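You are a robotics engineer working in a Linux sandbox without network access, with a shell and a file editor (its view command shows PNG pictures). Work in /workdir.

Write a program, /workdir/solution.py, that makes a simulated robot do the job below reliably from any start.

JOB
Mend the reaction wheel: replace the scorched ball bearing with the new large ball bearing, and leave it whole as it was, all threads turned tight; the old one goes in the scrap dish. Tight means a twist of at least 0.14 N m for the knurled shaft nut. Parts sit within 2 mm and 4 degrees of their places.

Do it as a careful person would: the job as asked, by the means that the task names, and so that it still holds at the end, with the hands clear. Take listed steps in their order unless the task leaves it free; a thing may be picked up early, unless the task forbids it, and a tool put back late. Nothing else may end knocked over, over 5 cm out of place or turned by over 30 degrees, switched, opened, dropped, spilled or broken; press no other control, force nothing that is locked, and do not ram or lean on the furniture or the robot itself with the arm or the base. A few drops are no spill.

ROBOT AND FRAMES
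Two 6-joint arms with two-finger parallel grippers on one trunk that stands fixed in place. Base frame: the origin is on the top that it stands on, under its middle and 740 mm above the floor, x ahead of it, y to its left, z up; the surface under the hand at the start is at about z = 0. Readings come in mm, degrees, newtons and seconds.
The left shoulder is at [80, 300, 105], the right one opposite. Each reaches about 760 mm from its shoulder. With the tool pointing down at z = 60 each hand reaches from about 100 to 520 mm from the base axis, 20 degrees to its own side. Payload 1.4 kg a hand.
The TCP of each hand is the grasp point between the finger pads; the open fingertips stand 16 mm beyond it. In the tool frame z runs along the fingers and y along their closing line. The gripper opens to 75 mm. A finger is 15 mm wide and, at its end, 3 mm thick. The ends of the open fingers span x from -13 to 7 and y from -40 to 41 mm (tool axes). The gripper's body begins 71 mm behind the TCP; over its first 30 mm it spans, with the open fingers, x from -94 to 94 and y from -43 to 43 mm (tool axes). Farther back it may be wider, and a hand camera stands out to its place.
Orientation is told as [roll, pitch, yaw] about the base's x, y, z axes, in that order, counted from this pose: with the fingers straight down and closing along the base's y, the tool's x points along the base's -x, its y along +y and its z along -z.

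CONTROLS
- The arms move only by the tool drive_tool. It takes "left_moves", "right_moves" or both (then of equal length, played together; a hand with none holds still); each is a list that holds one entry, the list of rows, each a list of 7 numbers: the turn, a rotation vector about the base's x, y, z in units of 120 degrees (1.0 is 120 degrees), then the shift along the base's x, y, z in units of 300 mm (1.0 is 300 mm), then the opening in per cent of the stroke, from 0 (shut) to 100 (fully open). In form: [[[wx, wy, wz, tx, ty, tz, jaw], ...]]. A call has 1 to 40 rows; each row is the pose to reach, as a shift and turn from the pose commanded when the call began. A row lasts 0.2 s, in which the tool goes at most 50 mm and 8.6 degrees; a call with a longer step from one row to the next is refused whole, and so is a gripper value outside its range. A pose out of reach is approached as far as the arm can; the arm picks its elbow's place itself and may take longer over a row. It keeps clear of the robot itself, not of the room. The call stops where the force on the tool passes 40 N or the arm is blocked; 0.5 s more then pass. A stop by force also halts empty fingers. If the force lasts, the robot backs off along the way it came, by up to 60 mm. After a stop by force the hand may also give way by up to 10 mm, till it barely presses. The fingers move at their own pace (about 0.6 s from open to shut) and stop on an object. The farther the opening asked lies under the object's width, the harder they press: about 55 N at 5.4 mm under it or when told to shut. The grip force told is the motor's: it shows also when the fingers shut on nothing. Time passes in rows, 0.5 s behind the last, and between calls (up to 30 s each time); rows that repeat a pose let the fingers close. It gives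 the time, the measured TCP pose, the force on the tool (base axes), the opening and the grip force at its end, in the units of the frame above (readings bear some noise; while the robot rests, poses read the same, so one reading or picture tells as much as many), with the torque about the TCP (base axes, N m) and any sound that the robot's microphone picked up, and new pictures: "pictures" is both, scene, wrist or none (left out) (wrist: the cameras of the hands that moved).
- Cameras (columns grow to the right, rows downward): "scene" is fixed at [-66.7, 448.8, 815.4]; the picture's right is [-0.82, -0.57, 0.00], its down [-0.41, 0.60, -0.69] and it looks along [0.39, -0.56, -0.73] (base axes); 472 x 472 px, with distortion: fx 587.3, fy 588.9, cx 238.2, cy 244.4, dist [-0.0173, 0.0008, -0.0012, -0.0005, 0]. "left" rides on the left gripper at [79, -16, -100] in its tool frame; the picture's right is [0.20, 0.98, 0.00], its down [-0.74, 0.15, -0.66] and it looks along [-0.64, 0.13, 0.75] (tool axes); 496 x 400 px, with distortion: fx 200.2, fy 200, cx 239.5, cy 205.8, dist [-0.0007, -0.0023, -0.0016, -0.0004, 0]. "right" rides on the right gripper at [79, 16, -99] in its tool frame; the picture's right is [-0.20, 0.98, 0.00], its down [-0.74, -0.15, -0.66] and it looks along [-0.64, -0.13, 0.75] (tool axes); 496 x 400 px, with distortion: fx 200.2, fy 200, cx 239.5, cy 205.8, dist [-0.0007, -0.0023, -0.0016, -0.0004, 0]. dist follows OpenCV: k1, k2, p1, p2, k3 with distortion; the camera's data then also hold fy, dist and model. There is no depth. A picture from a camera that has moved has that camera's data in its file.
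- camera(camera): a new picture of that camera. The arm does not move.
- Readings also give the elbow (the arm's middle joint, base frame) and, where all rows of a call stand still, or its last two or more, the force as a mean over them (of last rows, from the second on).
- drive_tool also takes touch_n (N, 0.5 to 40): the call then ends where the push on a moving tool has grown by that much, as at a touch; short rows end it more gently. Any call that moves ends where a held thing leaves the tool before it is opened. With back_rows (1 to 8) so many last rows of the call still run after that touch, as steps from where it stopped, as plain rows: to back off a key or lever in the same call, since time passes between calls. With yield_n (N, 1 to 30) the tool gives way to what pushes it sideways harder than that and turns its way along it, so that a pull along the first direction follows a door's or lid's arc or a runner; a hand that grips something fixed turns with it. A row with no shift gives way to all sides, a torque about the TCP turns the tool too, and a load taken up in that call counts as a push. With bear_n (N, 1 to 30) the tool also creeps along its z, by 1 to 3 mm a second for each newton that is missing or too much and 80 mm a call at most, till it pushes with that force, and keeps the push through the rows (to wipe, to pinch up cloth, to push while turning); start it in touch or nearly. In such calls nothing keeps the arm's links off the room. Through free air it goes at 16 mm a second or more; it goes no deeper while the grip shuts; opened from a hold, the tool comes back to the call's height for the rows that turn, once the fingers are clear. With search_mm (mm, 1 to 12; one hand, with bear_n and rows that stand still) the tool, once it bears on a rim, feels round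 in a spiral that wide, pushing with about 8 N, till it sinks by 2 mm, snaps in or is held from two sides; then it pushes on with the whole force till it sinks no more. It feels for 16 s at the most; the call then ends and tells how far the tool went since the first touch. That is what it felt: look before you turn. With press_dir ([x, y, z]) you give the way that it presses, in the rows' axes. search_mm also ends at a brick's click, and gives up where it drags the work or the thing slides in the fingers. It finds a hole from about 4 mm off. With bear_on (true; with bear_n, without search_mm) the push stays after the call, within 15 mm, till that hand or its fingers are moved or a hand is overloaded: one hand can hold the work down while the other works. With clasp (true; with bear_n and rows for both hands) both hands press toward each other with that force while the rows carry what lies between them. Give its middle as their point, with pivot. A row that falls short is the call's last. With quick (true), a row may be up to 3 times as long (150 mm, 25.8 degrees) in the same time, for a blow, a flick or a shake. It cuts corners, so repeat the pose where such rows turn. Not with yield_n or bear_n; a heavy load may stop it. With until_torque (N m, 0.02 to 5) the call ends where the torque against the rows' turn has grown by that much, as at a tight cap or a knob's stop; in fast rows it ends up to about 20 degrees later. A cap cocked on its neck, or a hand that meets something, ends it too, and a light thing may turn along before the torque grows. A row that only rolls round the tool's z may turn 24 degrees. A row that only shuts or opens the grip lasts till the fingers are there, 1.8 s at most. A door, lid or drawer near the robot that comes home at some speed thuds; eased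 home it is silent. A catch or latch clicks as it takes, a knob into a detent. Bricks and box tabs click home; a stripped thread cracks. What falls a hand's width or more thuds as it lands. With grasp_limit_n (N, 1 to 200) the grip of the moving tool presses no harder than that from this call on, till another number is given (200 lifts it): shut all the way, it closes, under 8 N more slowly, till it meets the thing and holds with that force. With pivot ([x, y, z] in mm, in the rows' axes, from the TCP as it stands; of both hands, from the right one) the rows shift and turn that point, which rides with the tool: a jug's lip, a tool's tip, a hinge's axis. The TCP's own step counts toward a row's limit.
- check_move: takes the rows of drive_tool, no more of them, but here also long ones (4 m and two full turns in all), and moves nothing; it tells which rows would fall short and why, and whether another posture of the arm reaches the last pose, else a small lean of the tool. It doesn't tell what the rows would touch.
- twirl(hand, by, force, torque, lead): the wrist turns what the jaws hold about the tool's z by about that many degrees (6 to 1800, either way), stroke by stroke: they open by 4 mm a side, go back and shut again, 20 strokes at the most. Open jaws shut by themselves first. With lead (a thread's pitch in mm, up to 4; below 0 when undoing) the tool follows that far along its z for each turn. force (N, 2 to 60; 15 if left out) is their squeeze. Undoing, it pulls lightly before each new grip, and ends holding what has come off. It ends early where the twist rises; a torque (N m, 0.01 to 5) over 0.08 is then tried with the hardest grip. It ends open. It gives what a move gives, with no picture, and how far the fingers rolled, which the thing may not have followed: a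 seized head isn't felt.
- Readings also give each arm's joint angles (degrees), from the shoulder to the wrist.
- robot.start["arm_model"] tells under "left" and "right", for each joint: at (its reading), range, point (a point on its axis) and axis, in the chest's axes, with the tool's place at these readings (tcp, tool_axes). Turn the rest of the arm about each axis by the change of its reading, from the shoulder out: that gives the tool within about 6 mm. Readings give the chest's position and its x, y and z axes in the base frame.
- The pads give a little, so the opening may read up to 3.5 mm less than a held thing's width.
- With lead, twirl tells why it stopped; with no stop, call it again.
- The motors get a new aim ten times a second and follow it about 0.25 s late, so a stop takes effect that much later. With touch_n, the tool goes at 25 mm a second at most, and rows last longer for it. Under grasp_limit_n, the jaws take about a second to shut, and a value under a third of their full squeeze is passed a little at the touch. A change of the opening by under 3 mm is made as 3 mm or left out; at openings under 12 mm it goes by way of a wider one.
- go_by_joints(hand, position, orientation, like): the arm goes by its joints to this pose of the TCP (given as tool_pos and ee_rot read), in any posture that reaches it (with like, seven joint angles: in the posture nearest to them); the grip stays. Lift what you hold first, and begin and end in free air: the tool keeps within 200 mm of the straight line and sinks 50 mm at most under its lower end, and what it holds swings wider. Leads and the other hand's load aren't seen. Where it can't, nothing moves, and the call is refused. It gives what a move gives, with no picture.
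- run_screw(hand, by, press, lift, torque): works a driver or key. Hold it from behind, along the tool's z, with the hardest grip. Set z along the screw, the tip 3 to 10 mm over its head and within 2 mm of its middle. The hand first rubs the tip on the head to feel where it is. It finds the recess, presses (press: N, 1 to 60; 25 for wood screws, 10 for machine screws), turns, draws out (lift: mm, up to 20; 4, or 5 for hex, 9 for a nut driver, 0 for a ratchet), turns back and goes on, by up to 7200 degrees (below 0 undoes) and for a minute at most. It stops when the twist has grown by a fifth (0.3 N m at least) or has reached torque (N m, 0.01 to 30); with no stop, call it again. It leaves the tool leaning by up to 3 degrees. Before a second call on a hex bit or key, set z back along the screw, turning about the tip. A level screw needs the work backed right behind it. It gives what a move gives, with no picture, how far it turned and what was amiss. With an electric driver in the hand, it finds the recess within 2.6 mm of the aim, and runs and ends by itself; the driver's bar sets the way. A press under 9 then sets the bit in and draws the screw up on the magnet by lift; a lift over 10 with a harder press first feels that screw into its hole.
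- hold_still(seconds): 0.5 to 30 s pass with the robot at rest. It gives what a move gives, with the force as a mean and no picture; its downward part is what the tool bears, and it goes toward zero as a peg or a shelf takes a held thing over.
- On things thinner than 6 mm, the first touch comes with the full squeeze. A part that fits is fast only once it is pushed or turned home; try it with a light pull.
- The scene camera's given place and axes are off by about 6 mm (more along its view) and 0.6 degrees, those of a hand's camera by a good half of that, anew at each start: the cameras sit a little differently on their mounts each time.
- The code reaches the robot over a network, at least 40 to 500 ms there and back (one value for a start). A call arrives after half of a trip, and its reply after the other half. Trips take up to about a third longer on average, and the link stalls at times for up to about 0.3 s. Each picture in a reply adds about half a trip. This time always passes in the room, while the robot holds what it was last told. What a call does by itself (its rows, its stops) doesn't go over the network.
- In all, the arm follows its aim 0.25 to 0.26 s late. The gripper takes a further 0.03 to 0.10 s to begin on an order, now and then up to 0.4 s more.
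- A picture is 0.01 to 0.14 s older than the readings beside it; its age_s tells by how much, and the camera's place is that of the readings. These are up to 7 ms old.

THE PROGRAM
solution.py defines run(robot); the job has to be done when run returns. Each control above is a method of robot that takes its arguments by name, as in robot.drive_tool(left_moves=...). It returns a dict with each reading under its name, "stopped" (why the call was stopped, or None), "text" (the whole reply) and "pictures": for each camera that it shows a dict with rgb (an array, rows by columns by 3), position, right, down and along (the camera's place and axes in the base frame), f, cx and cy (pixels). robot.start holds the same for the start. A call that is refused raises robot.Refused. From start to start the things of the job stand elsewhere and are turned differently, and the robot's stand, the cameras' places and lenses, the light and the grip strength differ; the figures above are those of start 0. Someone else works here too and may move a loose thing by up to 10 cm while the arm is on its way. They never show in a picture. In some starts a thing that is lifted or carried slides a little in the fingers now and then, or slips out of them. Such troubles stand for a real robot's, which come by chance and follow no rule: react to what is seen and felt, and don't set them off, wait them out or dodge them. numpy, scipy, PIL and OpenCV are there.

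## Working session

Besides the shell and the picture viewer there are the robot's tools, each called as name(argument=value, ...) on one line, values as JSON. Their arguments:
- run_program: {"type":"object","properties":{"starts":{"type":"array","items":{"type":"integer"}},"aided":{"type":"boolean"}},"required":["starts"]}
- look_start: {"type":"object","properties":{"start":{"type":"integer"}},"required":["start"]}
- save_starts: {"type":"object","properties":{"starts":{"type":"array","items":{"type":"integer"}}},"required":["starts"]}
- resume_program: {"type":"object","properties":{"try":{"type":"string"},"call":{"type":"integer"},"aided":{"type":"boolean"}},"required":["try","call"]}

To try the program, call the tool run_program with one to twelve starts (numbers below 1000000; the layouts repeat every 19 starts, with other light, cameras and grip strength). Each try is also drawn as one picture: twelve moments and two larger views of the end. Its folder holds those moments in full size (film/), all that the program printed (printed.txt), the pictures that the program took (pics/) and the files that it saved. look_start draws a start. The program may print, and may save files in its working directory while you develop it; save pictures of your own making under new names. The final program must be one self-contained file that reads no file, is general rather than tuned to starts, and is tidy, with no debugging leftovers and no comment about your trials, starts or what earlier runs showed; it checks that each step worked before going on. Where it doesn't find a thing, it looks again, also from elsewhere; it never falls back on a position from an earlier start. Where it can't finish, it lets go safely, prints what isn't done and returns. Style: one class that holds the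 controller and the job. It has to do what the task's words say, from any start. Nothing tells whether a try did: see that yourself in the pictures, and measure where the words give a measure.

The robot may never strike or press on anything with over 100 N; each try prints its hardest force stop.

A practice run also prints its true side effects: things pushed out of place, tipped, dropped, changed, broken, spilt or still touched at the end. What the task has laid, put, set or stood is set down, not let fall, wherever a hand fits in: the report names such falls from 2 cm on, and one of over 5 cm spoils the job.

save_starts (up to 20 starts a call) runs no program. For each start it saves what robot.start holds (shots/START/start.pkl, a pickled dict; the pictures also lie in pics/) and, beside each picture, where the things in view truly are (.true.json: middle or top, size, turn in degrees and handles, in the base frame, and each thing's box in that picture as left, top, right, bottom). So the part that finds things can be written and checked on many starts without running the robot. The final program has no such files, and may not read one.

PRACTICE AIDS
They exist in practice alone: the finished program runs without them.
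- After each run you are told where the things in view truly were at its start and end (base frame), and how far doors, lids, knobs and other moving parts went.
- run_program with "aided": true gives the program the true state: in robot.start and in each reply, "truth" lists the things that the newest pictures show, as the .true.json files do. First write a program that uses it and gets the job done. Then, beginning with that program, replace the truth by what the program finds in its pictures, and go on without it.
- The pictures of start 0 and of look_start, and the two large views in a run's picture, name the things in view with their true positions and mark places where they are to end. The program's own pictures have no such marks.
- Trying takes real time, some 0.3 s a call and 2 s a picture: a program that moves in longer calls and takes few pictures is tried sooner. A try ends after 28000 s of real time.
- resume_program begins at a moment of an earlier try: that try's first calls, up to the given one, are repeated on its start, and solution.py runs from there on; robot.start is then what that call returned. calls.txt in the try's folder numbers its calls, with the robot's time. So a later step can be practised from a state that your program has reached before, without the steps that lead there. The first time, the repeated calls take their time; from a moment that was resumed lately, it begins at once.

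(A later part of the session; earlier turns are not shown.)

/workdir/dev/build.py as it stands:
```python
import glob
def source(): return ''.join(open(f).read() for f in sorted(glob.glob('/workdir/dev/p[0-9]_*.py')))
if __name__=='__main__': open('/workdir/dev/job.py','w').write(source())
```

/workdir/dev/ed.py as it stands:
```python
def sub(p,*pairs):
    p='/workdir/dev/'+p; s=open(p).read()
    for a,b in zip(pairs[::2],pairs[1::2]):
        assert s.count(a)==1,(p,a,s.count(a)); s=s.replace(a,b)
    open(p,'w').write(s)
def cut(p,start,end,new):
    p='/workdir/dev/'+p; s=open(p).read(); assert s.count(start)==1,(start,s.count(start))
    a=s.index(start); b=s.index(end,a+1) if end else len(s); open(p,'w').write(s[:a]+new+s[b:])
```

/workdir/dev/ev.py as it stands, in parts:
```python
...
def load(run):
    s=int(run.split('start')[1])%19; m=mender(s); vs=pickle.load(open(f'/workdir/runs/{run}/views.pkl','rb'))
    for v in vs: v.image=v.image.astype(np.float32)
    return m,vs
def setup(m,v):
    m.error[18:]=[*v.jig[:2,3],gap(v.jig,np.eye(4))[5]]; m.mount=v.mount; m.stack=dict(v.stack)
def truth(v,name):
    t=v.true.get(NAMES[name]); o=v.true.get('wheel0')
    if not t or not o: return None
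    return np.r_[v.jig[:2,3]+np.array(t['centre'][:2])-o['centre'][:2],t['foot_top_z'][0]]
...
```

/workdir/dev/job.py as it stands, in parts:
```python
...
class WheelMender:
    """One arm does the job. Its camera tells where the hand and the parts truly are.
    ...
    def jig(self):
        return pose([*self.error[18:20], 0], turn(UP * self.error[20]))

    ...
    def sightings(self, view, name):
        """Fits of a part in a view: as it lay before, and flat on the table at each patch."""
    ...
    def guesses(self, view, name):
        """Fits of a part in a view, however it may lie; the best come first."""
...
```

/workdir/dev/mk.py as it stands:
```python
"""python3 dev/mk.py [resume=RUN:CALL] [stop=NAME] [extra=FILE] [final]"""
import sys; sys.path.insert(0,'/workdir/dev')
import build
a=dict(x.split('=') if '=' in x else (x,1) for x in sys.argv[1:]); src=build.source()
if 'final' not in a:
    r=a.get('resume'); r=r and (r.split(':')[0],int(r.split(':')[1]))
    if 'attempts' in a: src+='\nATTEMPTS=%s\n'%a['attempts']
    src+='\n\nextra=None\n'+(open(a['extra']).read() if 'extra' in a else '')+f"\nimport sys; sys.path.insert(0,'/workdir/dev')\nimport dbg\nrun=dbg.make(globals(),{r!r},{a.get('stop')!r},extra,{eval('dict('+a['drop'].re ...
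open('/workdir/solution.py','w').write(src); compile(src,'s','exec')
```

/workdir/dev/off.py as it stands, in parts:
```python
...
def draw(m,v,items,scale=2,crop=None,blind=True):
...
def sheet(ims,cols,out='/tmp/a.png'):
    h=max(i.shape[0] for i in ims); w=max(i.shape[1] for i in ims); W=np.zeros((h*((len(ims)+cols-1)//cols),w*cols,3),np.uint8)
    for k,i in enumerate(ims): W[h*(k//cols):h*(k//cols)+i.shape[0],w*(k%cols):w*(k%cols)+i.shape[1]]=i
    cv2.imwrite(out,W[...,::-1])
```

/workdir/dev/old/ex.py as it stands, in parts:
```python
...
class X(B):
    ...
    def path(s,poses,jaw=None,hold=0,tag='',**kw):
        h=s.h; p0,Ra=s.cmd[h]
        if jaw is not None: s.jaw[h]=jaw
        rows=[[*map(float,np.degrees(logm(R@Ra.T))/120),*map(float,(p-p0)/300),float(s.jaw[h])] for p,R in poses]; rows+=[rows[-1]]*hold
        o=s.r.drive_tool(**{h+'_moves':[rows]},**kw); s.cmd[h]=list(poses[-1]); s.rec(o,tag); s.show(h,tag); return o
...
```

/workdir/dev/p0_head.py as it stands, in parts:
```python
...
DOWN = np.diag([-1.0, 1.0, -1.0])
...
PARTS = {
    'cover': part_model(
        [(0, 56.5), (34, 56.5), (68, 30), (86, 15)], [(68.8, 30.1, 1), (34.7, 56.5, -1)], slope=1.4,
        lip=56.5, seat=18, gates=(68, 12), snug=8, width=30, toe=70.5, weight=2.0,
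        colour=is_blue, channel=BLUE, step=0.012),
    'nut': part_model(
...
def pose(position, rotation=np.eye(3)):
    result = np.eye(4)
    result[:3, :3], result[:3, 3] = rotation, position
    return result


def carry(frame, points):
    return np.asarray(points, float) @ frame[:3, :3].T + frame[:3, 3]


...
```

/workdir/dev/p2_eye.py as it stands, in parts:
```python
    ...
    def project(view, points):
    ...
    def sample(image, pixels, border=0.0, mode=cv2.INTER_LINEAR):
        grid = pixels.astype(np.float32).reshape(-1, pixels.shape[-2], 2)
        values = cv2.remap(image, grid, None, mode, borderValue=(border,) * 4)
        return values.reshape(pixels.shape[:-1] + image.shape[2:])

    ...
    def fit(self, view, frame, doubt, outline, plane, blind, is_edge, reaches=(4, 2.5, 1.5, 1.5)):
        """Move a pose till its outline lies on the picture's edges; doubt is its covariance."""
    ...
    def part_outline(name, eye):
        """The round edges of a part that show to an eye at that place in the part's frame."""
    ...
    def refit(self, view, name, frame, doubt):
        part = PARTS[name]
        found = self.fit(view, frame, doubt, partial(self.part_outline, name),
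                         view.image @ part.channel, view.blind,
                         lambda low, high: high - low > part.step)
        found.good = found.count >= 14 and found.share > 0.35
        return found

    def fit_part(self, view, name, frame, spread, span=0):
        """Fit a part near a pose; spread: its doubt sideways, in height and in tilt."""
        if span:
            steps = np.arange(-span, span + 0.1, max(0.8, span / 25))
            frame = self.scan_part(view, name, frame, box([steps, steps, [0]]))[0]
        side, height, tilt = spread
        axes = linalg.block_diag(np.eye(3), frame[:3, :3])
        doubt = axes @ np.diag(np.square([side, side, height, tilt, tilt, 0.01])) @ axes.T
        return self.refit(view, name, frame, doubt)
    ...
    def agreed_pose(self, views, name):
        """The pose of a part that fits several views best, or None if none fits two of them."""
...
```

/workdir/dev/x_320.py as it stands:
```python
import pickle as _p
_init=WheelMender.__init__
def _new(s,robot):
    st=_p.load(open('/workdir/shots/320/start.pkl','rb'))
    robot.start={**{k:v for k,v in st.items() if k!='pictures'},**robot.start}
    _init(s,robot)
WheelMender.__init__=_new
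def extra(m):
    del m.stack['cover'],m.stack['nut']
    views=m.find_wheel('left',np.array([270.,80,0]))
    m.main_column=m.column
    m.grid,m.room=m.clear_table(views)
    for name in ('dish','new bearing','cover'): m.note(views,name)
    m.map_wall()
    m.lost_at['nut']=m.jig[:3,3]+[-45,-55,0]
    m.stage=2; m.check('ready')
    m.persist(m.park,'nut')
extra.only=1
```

resume_program(try="046_start320", call=63, aided=true)

```text
start 320: the program ran to its end; ended at 250 s after 34 calls; force stops 0; side effects: none; picture: runs/048_start320/film.png
truly, at the start (base frame, mm): large ball bearing middle [128.0, 80.0, 5.0], turned 132.0 degrees; wheel cover middle [270.0, 80.0, 61.0], turned -90.0 degrees; scrap dish inside top [291.0, -94.0, 4.0], turned 104.0 degrees; scrap dish middle [291.0, -94.0, 11.0], turned 104.0 degrees; leaflet middle [519.0, -31.0, 133.0], turned -99.0 degrees
truly, at the end (base frame, mm): large ball bearing middle [128.0, 80.0, 5.0], turned 132.0 degrees; flywheel middle [270.0, 80.0, 41.0], turned -90.0 degrees; small ball bearing middle [270.0, 80.0, 59.0], turned -90.0 degrees; knurled shaft nut middle [211.0, 15.0, 15.0], turned 89.0 degrees; wheel cover middle [304.0, 250.0, 43.0], turned -55.0 degrees; scrap dish inside top [291.0, -94.0, 4.0], turned 104.0 degrees; scrap dish middle [291.0, -94.0, 11.0], turned 104.0 degrees; metal wrist band middle [197.0, -720.0, 30.0], turned -90.0 degrees; leaflet middle [519.0, -31.0, 133.0], turned -99.0 degrees; wrist band tester test button middle [347.0, -835.0, 83.0], slid to -0.0 (shut 0.0, open 5.0); metal wrist band middle [197.0, -862.0, 30.0], turned -60.0 degrees
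truly, parts that move: wrist band tester test button slides from 0 (shut) to 5 (open) mm: -0 at the start, -0 to -0 on the way, -0 at the end
## inspect nut 6-12 at [-46 -55] est [-61 -65 18] tilt 178 true [-93 -235 15] tilt 180
## hold nut yaw -75 lean -35
Trying again, as the nut could not be gripped.
== recover: checkpoint 19 t=208 bias
## inspect nut 22-28 at [-59 -64] est [-61 -65 16] tilt 179 true [-93 -235 15] tilt 180
## hold nut yaw -75 lean -35
Traceback (most recent call last):
RuntimeError: the nut could not be gripped
   TRUTH large bal [-176 -170] z0 tilt0 | flywheel [-34 -170] z27 tilt0 | small bal [-34 -170] z54 tilt0 | knurled s [-93 -235] z8 tilt180 | wheel cov [0 0] z0 tilt0 | scrap dis [-13 -344] z0 tilt0
```

```bash
cd /workdir; sed -n '/== ready/,/== recover/p' runs/048_start320/log.txt | cut -c1-200 | head -70
```

```text
== ready: checkpoint 6 t=166 bias [-0.15 0.11 -0.13 0.03 0.12 0.22] lag [0.33 0.76 0.67 0.40 0.35 0.53] err [0.1 0.3 -0.8 -0.0 1.6 -0.7] jig [275.4 83.2 0.3] {'dish': '[24 -175]', 'new bearing': '[-14
   TRUTH large bal [-176 -170] z0 tilt0 | flywheel [-34 -170] z27 tilt0 | small bal [-34 -170] z54 tilt0 | knurled s [-93 -235] z8 tilt180 | wheel cov [0 0] z0 tilt0 | scrap dis [-13 -344] z0 tilt0
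 8 t180 go [-42.1 -48.8 63.5] miss [-1.2 -1.5 0.4 -0.3 0.1 -0.4] F [0.2 -1.1 0.9] Tz 0.03 w 75.0 
     reg False 
 10 t185 go [-47.1 -51.9 84.7] miss [-0.5 -0.9 -0.4 -0.1 0.3 -0.4] F [0.1 0.2 0.8] Tz -0.03 w 75.0 
     reg True [1.22 1.80 -1.50 0.39 -0.39 0.15]
 12 t190 go [-51.3 -54.4 83.5] miss [0.4 -1.5 1.3 -0.4 -0.1 -0.0] F [0.7 -0.1 1.0] Tz -0.02 w 75.0 
     reg True [-1.71 0.78 0.32 -0.59 -0.27 -0.49]
## inspect nut 6-12 at [-46 -55] est [-61 -65 18] tilt 178 true [-93 -235 15] tilt 180
## hold nut yaw -75 lean -35
 14 t202 go [-65.6 -67.5 65.1] miss [0.1 0.1 -2.0 0.6 -0.2 0.1] F [-0.1 0.8 0.9] Tz 0.02 w 48.1 
     reg True [2.07 -0.83 -2.41 0.28 -0.16 0.51]
     fit nut 28 0.48 at [-59.34 -64.09 28.34] tilt [0.7 1.6] moved [2.6 -0.4 3.8 -0.0 -0.0] sd [0.10 0.11 1.19 0.30 0.30]
     fit nut 10 0.28 at [-39.14 -246.77 13.24] tilt [-0.0 0.0] moved [-1.5 -5.7 -0.8 0.0 0.0] sd [0.41 2.23 2.00 0.30 0.30]
     fit nut 25 0.37 at [-135.99 -3.90 16.32] tilt [0.0 -0.0] moved [3.2 -3.0 2.3 -0.0 -0.0] sd [0.36 0.28 0.95 0.30 0.29]
     fit nut 13 0.28 at [164.62 -217.52 14.27] tilt [-0.0 -0.0] moved [-1.0 2.9 0.3 -0.0 0.0] sd [2.25 1.54 1.74 0.30 0.30]
     fit nut 17 0.24 at [153.68 -90.06 13.36] tilt [-0.1 0.0] moved [8.8 -12.0 -0.6 0.0 0.1] sd [1.55 0.28 1.26 0.29 0.29]
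     fit nut 14 0.20 at [159.72 -53.35 13.25] tilt [-0.1 -0.0] moved [11.8 5.7 -0.7 -0.0 0.1] sd [1.70 0.19 1.37 0.29 0.29]
     fit nut 14 0.20 at [160.31 -53.59 12.71] tilt [-0.1 -0.1] moved [11.1 -3.8 -1.3 -0.1 0.1] sd [1.67 0.19 1.34 0.29 0.29]
     fit nut 17 0.24 at [160.53 -52.81 12.71] tilt [-0.1 -0.0] moved [10.1 -10.9 -1.3 -0.0 0.1] sd [1.66 0.16 1.33 0.29 0.29]
 15 t204 go [-62.8 -67.3 33.9] miss [0.4 -1.5 -0.2 -0.0 -0.1 -0.0] F [0.4 0.3 1.3] Tz 0.05 w 48.1 
     reg True [0.46 0.50 -0.51 0.19 -0.10 0.06]
     fit nut 26 0.45 at [-59.75 -63.66 32.69] tilt [0.7 1.5] moved [-0.3 0.3 4.3 -0.1 0.0] sd [0.07 0.09 0.72 0.30 0.30]
 16 t205 go [-63.2 -66.9 37.8] miss [-0.5 -1.7 -0.5 0.0 -0.2 0.2] F [0.7 0.2 -1.5] Tz -0.01 w 48.1 
     reg True [0.20 0.01 -0.64 0.14 -0.05 -0.00]
     fit nut 29 0.50 at [-59.72 -63.69 33.41] tilt [0.7 1.5] moved [0.2 -0.0 0.7 -0.0 0.0] sd [0.07 0.10 0.73 0.30 0.30]
 17 t206 go [-63.2 -66.9 38.5] miss [-0.6 -0.5 0.1 0.1 -0.0 0.0] F [0.8 2.0 0.2] Tz -0.02 w 48.1 
     reg True [-0.05 -0.34 0.38 0.03 -0.22 0.15]
     fit nut 28 0.48 at [-59.94 -63.56 35.27] tilt [0.7 1.5] moved [-0.1 0.2 1.9 0.0 0.0] sd [0.06 0.09 0.71 0.30 0.30]
 18 t207 go [-63.4 -66.8 40.4] miss [-0.8 0.4 -0.6 0.0 0.2 -0.0] F [0.7 0.0 -0.7] Tz 0.02 w 48.1 
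     reg True [0.08 0.12 -0.64 0.11 0.13 -0.15]
     fit nut 31 0.53 at [-59.81 -63.50 35.35] tilt [0.6 1.5] moved [0.1 0.0 0.1 0.0 0.0] sd [0.06 0.09 0.74 0.30 0.30]
 19 jaw 0 -> 0.0 40.4 moved [-0.2 -0.6 2.1 -0.5 0.1 -0.0]
Trying again, as the nut could not be gripped.
== recover: checkpoint 19 t=208 bias [0.12 0.85 -0.92 0.34 -0.18 0.35] lag [0.35 0.94 0.57 0.45 0.29 0.38] err [-0.1 0.7 -0.8 -0.1 1.8 -0.7] jig [276.4 82.9 0.4] {'dish': '[23 -175]', 'new bearing': '
```

```bash
cd /workdir; cat > /tmp/v.py <<'E'
import sys; sys.path.insert(0,'/workdir/dev')
from ev import *
m,vs=load('048_start320')
ims=[]
for v in vs:
    if v.n in (8,10,12,14,15,18):
        setup(m,v)
        T=v.jig@pose([-59.5,-64.5,22],DOWN)
        ims.append(draw(m,v,[],6,(T[:3,3],170),False))
        ims.append(draw(m,v,[(T,'nut')],6,(T[:3,3],170),False))
sheet(ims,4)
E
python3 /tmp/v.py
```

```text
(no output)
```

View /tmp/a.png

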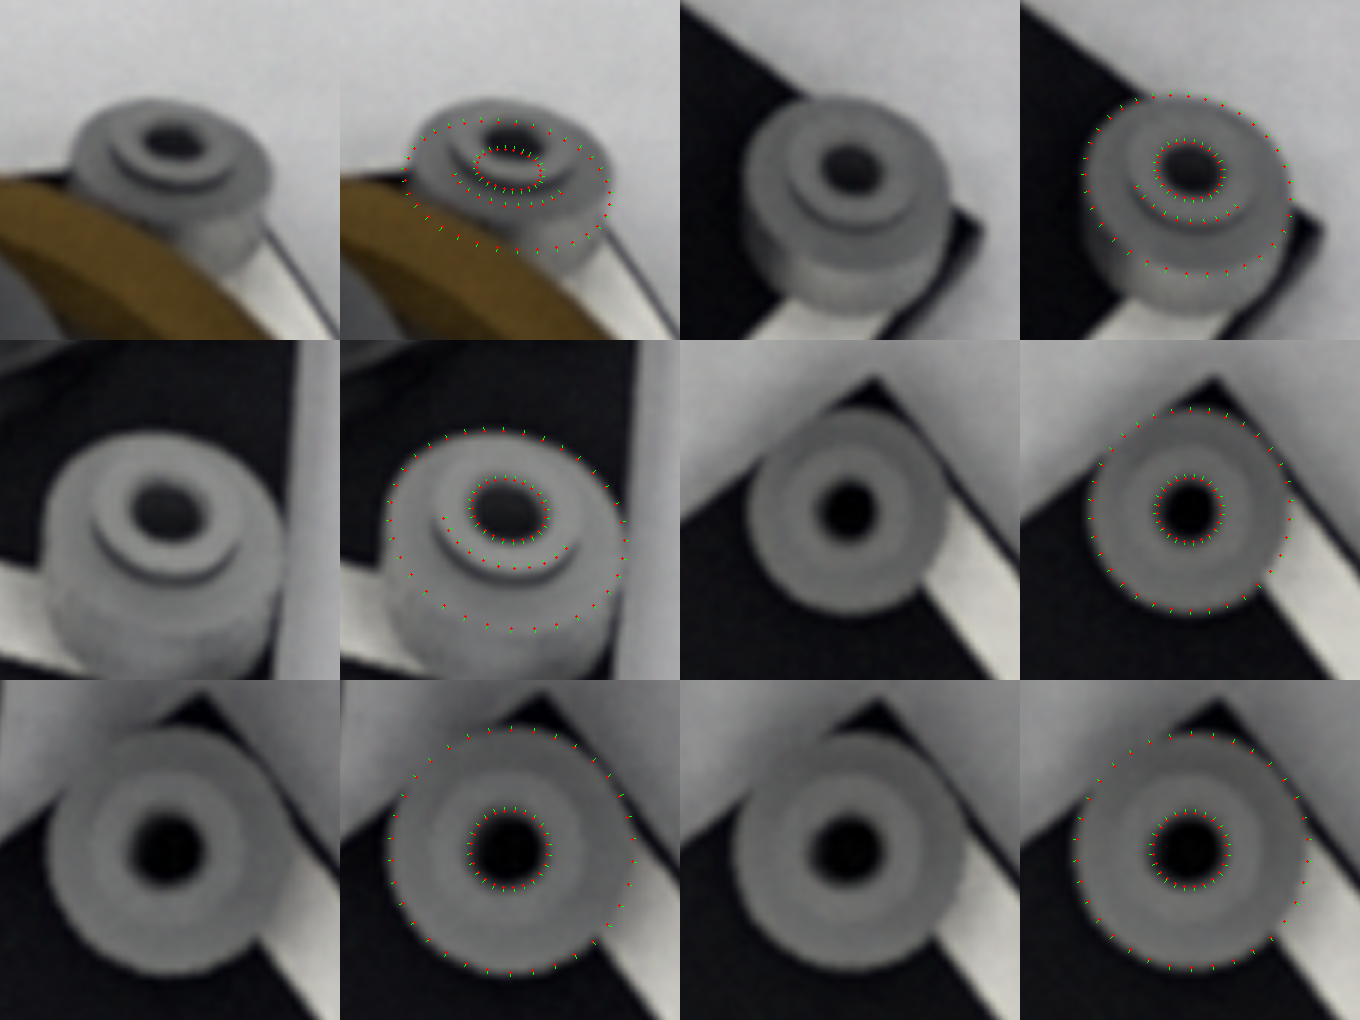

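```bash
cd /workdir; python3 - <<'E'
import sys; sys.path.insert(0,'dev')
from ed import *
sub('p2_eye.py','''        part = PARTS[name]
        found = self.fit(view, frame, doubt, partial(self.part_outline, name),
                         view.image @ part.channel, view.blind,
                         lambda low, high: high - low > part.step)
''','''        part = PARTS[name]
        plane = view.image @ part.channel

        def outline(eye):
            edges = self.part_outline(name, eye)
            if name == 'nut':  # its rim is dark against the table, but light against the jig
                across = edges[:, :3] * np.array([[[0.87, 0.87, 1]], [[1.13, 1.13, 1]]])
                inside, outside = self.sample(plane, self.project(view, carry(frame, across)))
                on_rim = np.linalg.norm(edges[:, :2], axis=1) > part.radius - 1
                edges[on_rim & (outside < 0.4 * inside), 3:] *= -1
            return edges

        found = self.fit(view, frame, doubt, outline, plane, view.blind,
                         lambda low, high: high - low > part.step)
''')
E
cat > /tmp/v.py <<'E'
import sys; sys.path.insert(0,'/workdir/dev')
from ev import *
m,vs=load('048_start320')
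for v in vs:
    if v.n>=8:
        setup(m,v)
        out=[]
        for z in (19,22,25,28):
            T=v.jig@pose([-61,-65,z],DOWN)
            for k in range(3):
                f=m.fit_part(v,'nut',T,(2,1.5,.3),4); T=f.pose
            out.append(f"{f.count}/{f.share:.2f} {np.round((np.linalg.inv(v.jig)@T)[:3,3],1)}")
        print(v.n,out)
for ns in ((8,10,12),(24,26,28)):
    T=m.agreed_pose([v for v in vs if v.n in ns],'nut'); print(np.linalg.inv(vs[-1].jig)@T)
E
python3 /tmp/v.py
```

```text
8 ['57/0.83 [-61.1 -67.3  23.9]', '56/0.81 [-60.8 -66.8  24.3]', '56/0.81 [-60.7 -66.5  24.6]', '56/0.81 [-60.5 -66.2  24.8]']
10 ['64/0.94 [-59.6 -64.9  21.8]', '65/0.96 [-59.7 -64.9  21.9]', '65/0.96 [-59.7 -64.8  22.1]', '65/0.96 [-59.8 -64.7  22.2]']
12 ['36/0.53 [-60.2 -64.3  22. ]', '36/0.53 [-60.3 -64.4  22.1]', '38/0.55 [-60.6 -64.4  22.5]', '37/0.54 [-61.3 -64.5  23.3]']
14 ['37/0.64 [-59.5 -64.5  22.9]', '37/0.64 [-59.5 -64.5  23. ]', '37/0.64 [-59.5 -64.5  23. ]', '37/0.64 [-59.5 -64.5  23. ]']
15 ['32/0.55 [-59.6 -64.6  23.2]', '32/0.55 [-59.6 -64.6  23.5]', '33/0.57 [-59.6 -64.6  23.7]', '31/0.53 [-59.6 -64.6  24. ]']
16 ['39/0.67 [-59.5 -64.6  23. ]', '39/0.67 [-59.5 -64.6  23. ]', '39/0.67 [-59.5 -64.6  23. ]', '38/0.66 [-59.5 -64.6  23.2]']
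17 ['38/0.66 [-59.7 -64.6  22.6]', '38/0.66 [-59.7 -64.6  22.6]', '38/0.66 [-59.7 -64.6  22.7]', '38/0.66 [-59.7 -64.6  22.7]']
18 ['38/0.66 [-59.6 -64.6  22.6]', '38/0.66 [-59.6 -64.6  22.7]', '38/0.66 [-59.6 -64.6  22.7]', '38/0.66 [-59.6 -64.6  22.7]']
22 ['55/0.80 [-59.4 -64.7  21.8]', '55/0.80 [-59.5 -64.5  22.3]', '56/0.81 [-59.5 -64.2  22.7]', '55/0.80 [-59.5 -64.   23.2]']
24 ['56/0.81 [-60.5 -65.9  22.8]', '56/0.81 [-60.4 -65.8  22.9]', '56/0.81 [-60.3 -65.6  23.1]', '56/0.81 [-60.2 -65.4  23.3]']
26 ['66/0.96 [-60.2 -64.2  22.5]', '66/0.96 [-60.2 -64.1  22.7]', '66/0.96 [-60.3 -64.   22.8]', '66/0.96 [-60.4 -63.9  22.9]']
28 ['36/0.53 [-59.7 -64.2  21.5]', '37/0.54 [-59.9 -64.2  21.7]', '37/0.54 [-60.3 -64.3  22.1]', '38/0.56 [-60.6 -64.3  22.5]']
30 ['35/0.60 [-59.7 -64.4  23.9]', '35/0.60 [-59.7 -64.4  24. ]', '35/0.60 [-59.7 -64.4  24. ]', '35/0.60 [-59.7 -64.4  24. ]']
31 ['33/0.57 [-59.6 -64.7  22.7]', '33/0.57 [-59.6 -64.7  22.7]', '33/0.57 [-59.6 -64.7  22.7]', '33/0.57 [-59.6 -64.7  22.7]']
32 ['34/0.59 [-59.6 -64.6  23.2]', '34/0.59 [-59.6 -64.6  23.3]', '34/0.59 [-59.6 -64.6  23.4]', '34/0.59 [-59.6 -64.6  23.4]']
33 ['34/0.59 [-59.6 -64.6  22.8]', '35/0.60 [-59.7 -64.5  23.2]', '34/0.59 [-59.7 -64.6  23. ]', '36/0.62 [-59.8 -64.5  23.7]']
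[[ -1.     0.03  -0.02 -61.59]
 [  0.03   1.     0.01 -63.54]
 [  0.02   0.    -1.    23.71]
 [  0.     0.     0.     1.  ]]
[[ -1.     0.    -0.02 -60.52]
 [  0.     1.    -0.   -63.76]
 [  0.02  -0.    -1.    22.72]
 [  0.     0.     0.     1.  ]]
```

```bash
cd /workdir; ls -d runs/*/views.pkl | cut -d/ -f2 | cut -d_ -f1 | uniq -c | tr '\n' ';'; nproc; cat > /tmp/cmp.py <<'E'
import sys; sys.path.insert(0,'/workdir/dev')
from ev import *
import glob, multiprocessing as mp
cv2.setNumThreads(1)
new=WheelMender.refit
def old(self, view, name, frame, doubt):
    part = PARTS[name]
    found = self.fit(view, frame, doubt, partial(self.part_outline, name), view.image @ part.channel, view.blind, lambda low, high: high - low > part.step)
    found.good = found.count >= 14 and found.share > 0.35
    return found
def job(run):
    m,vs=load(run); R=[]
    for v in vs[::2]:
        setup(m,v); t=truth(v,'nut'); row=[]
        if t is None: continue
        for fn in (old,new):
            WheelMender.refit=fn
            fs=m.sightings(v,'nut'); gs=m.guesses(v,'nut')
            e=lambda f:np.linalg.norm(f.pose[:2,3]-t[:2])
            row.append((sum(e(f)<20 for f in fs)>0,sum(e(f)>=20 for f in fs)>0,sum(e(f)<20 for f in gs)>0,sum(e(f)>=20 for f in gs)>0,[f.pose[2,3] for f in fs if e(f)<20][:1]))
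        R.append((run,v.n,row))
    return R
runs=[p.split('/')[3] for a in sys.argv[1:] for p in sorted(glob.glob(f'/workdir/runs/{a}*/views.pkl'))]
with mp.Pool(4) as P: R=sum(P.map(job,runs),[])
for k,nm in enumerate(('old','new')):
    print(nm,len(R),np.array([r[2][k][:4] for r in R]).sum(0))
d=[r[2][1][4][0]-r[2][0][4][0] for r in R if r[2][0][4] and r[2][1][4]]
print('dz',np.mean(d),np.std(d),np.abs(d).max())
for r in R:
    if r[2][0][:4]!=r[2][1][:4]: print(r)
E
time python3 /tmp/cmp.py 044 2>&1 | tail -50
```

```text
      1 012;      1 013;      1 014;      1 015;      4 016;      3 017;      5 018;     11 019;      3 021;      2 022;      1 023;      2 024;      4 025;      6 026;      4 027;      4 028;      4 030;     12 031;      1 032;      1 033;     12 034;      1 035;      1 036;      1 037;      1 038;      1 039;      1 040;      1 041;      1 042;      1 043;     12 044;      1 048;2
old 454 [107   0 287 110]
new 454 [107   0 289 119]
dz 0.0 0.0 0.0
('044_start56', 42, [(False, False, False, False, []), (False, False, np.True_, np.False_, [])])
('044_start58', 226, [(False, False, False, False, []), (False, False, np.False_, np.True_, [])])
('044_start59', 164, [(False, False, np.True_, np.False_, []), (False, False, np.True_, np.True_, [])])
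('044_start61', 156, [(False, False, np.True_, np.False_, []), (False, False, np.True_, np.True_, [])])
('044_start64', 45, [(False, False, np.True_, np.False_, []), (False, False, np.True_, np.True_, [])])
('044_start64', 150, [(False, False, np.True_, np.False_, []), (False, False, np.True_, np.True_, [])])
('044_start64', 198, [(False, False, np.True_, np.True_, []), (False, False, np.True_, np.False_, [])])
('044_start66', 166, [(False, False, False, False, []), (False, False, np.True_, np.False_, [])])
('044_start66', 188, [(False, False, False, False, []), (False, False, np.False_, np.True_, [])])
('044_start67', 155, [(False, False, np.True_, np.True_, []), (False, False, np.True_, np.False_, [])])
('044_start67', 175, [(False, False, np.True_, np.False_, []), (False, False, np.True_, np.True_, [])])
('044_start68', 109, [(np.True_, np.False_, np.True_, np.False_, [np.float64(0.11683067017110751)]), (np.True_, np.False_, np.True_, np.True_, [np.float64(0.11683067017110751)])])
('044_start68', 175, [(False, False, np.True_, np.True_, []), (False, False, np.True_, np.False_, [])])
('044_start69', 153, [(False, False, np.True_, np.False_, []), (False, False, np.True_, np.True_, [])])
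('044_start69', 165, [(False, False, np.True_, np.False_, []), (False, False, np.True_, np.True_, [])])
('044_start69', 169, [(False, False, np.True_, np.False_, []), (False, False, np.True_, np.True_, [])])
('044_start71', 29, [(False, False, np.True_, np.True_, []), (False, False, np.True_, np.False_, [])])
('044_start71', 136, [(False, False, np.True_, np.False_, []), (False, False, np.True_, np.True_, [])])
('044_start71', 149, [(False, False, np.True_, np.False_, []), (False, False, np.True_, np.True_, [])])
('044_start75', 165, [(False, False, np.True_, np.True_, []), (False, False, np.True_, np.False_, [])])
('044_start94', 192, [(False, False, np.True_, np.False_, []), (False, False, np.True_, np.True_, [])])
real	8m7.764s
user	15m13.215s
sys	0m13.417s
```

```bash
cd /workdir; grep -n "its rim is dark" dev/p2_eye.py; python3 dev/mk.py attempts=3 extra=dev/x_320.py
```

```text
234:            if name == 'nut':  # its rim is dark against the table, but light against the jig
```

resume_program(try="046_start320", call=63, aided=true)

```text
start 320: the program ran to its end; ended at 291 s after 59 calls; force stops 0; side effects: none; picture: runs/049_start320/film.png
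truly, at the start (base frame, mm): large ball bearing middle [128.0, 80.0, 5.0], turned 132.0 degrees; wheel cover middle [270.0, 80.0, 61.0], turned -90.0 degrees; scrap dish inside top [291.0, -94.0, 4.0], turned 104.0 degrees; scrap dish middle [291.0, -94.0, 11.0], turned 104.0 degrees; leaflet middle [519.0, -31.0, 133.0], turned -99.0 degrees
truly, at the end (base frame, mm): large ball bearing middle [128.0, 80.0, 5.0], turned 132.0 degrees; flywheel middle [270.0, 80.0, 41.0], turned -90.0 degrees; small ball bearing middle [270.0, 80.0, 59.0], turned -90.0 degrees; knurled shaft nut middle [165.0, -28.0, 7.0], turned -75.0 degrees; wheel cover middle [304.0, 250.0, 43.0], turned -55.0 degrees; scrap dish middle [291.0, -94.0, 11.0], turned 104.0 degrees; metal wrist band middle [197.0, -720.0, 30.0], turned -90.0 degrees; leaflet middle [519.0, -31.0, 133.0], turned -99.0 degrees; wrist band tester test button middle [347.0, -835.0, 83.0], slid to -0.0 (shut 0.0, open 5.0); metal wrist band middle [197.0, -862.0, 30.0], turned -60.0 degrees
truly, parts that move: wrist band tester test button slides from 0 (shut) to 5 (open) mm: -0 at the start, -0 to -0 on the way, -0 at the end
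## inspect nut 6-12 at [-45 -55] est [-61 -65 16] tilt 179 true [-93 -235 15] tilt 180
## hold nut yaw -75 lean -35
## inspect nut 24-30 at [-111 -104] est [-111 -102 15] tilt 92 true [-144 -270 14] tilt 90
## hold nut yaw -0 lean -15
## inspect nut 43-49 at [-105 -111] est [-104 -103 9] tilt 1 true [-137 -271 7] tilt 0
   TRUTH large bal [-176 -170] z0 tilt0 | flywheel [-34 -170] z27 tilt0 | small bal [-34 -170] z54 tilt0 | knurled s [-139 -278] z0 tilt0 | wheel cov [0 0] z0 tilt0 | scrap dis [-13 -344] z0 tilt0
```

```bash
cd /workdir; python3 dev/mk.py drop=nut:0.8,old:0.5,new:0.3,max:3,rows:22,salt:7
```

```text
(no output)
```

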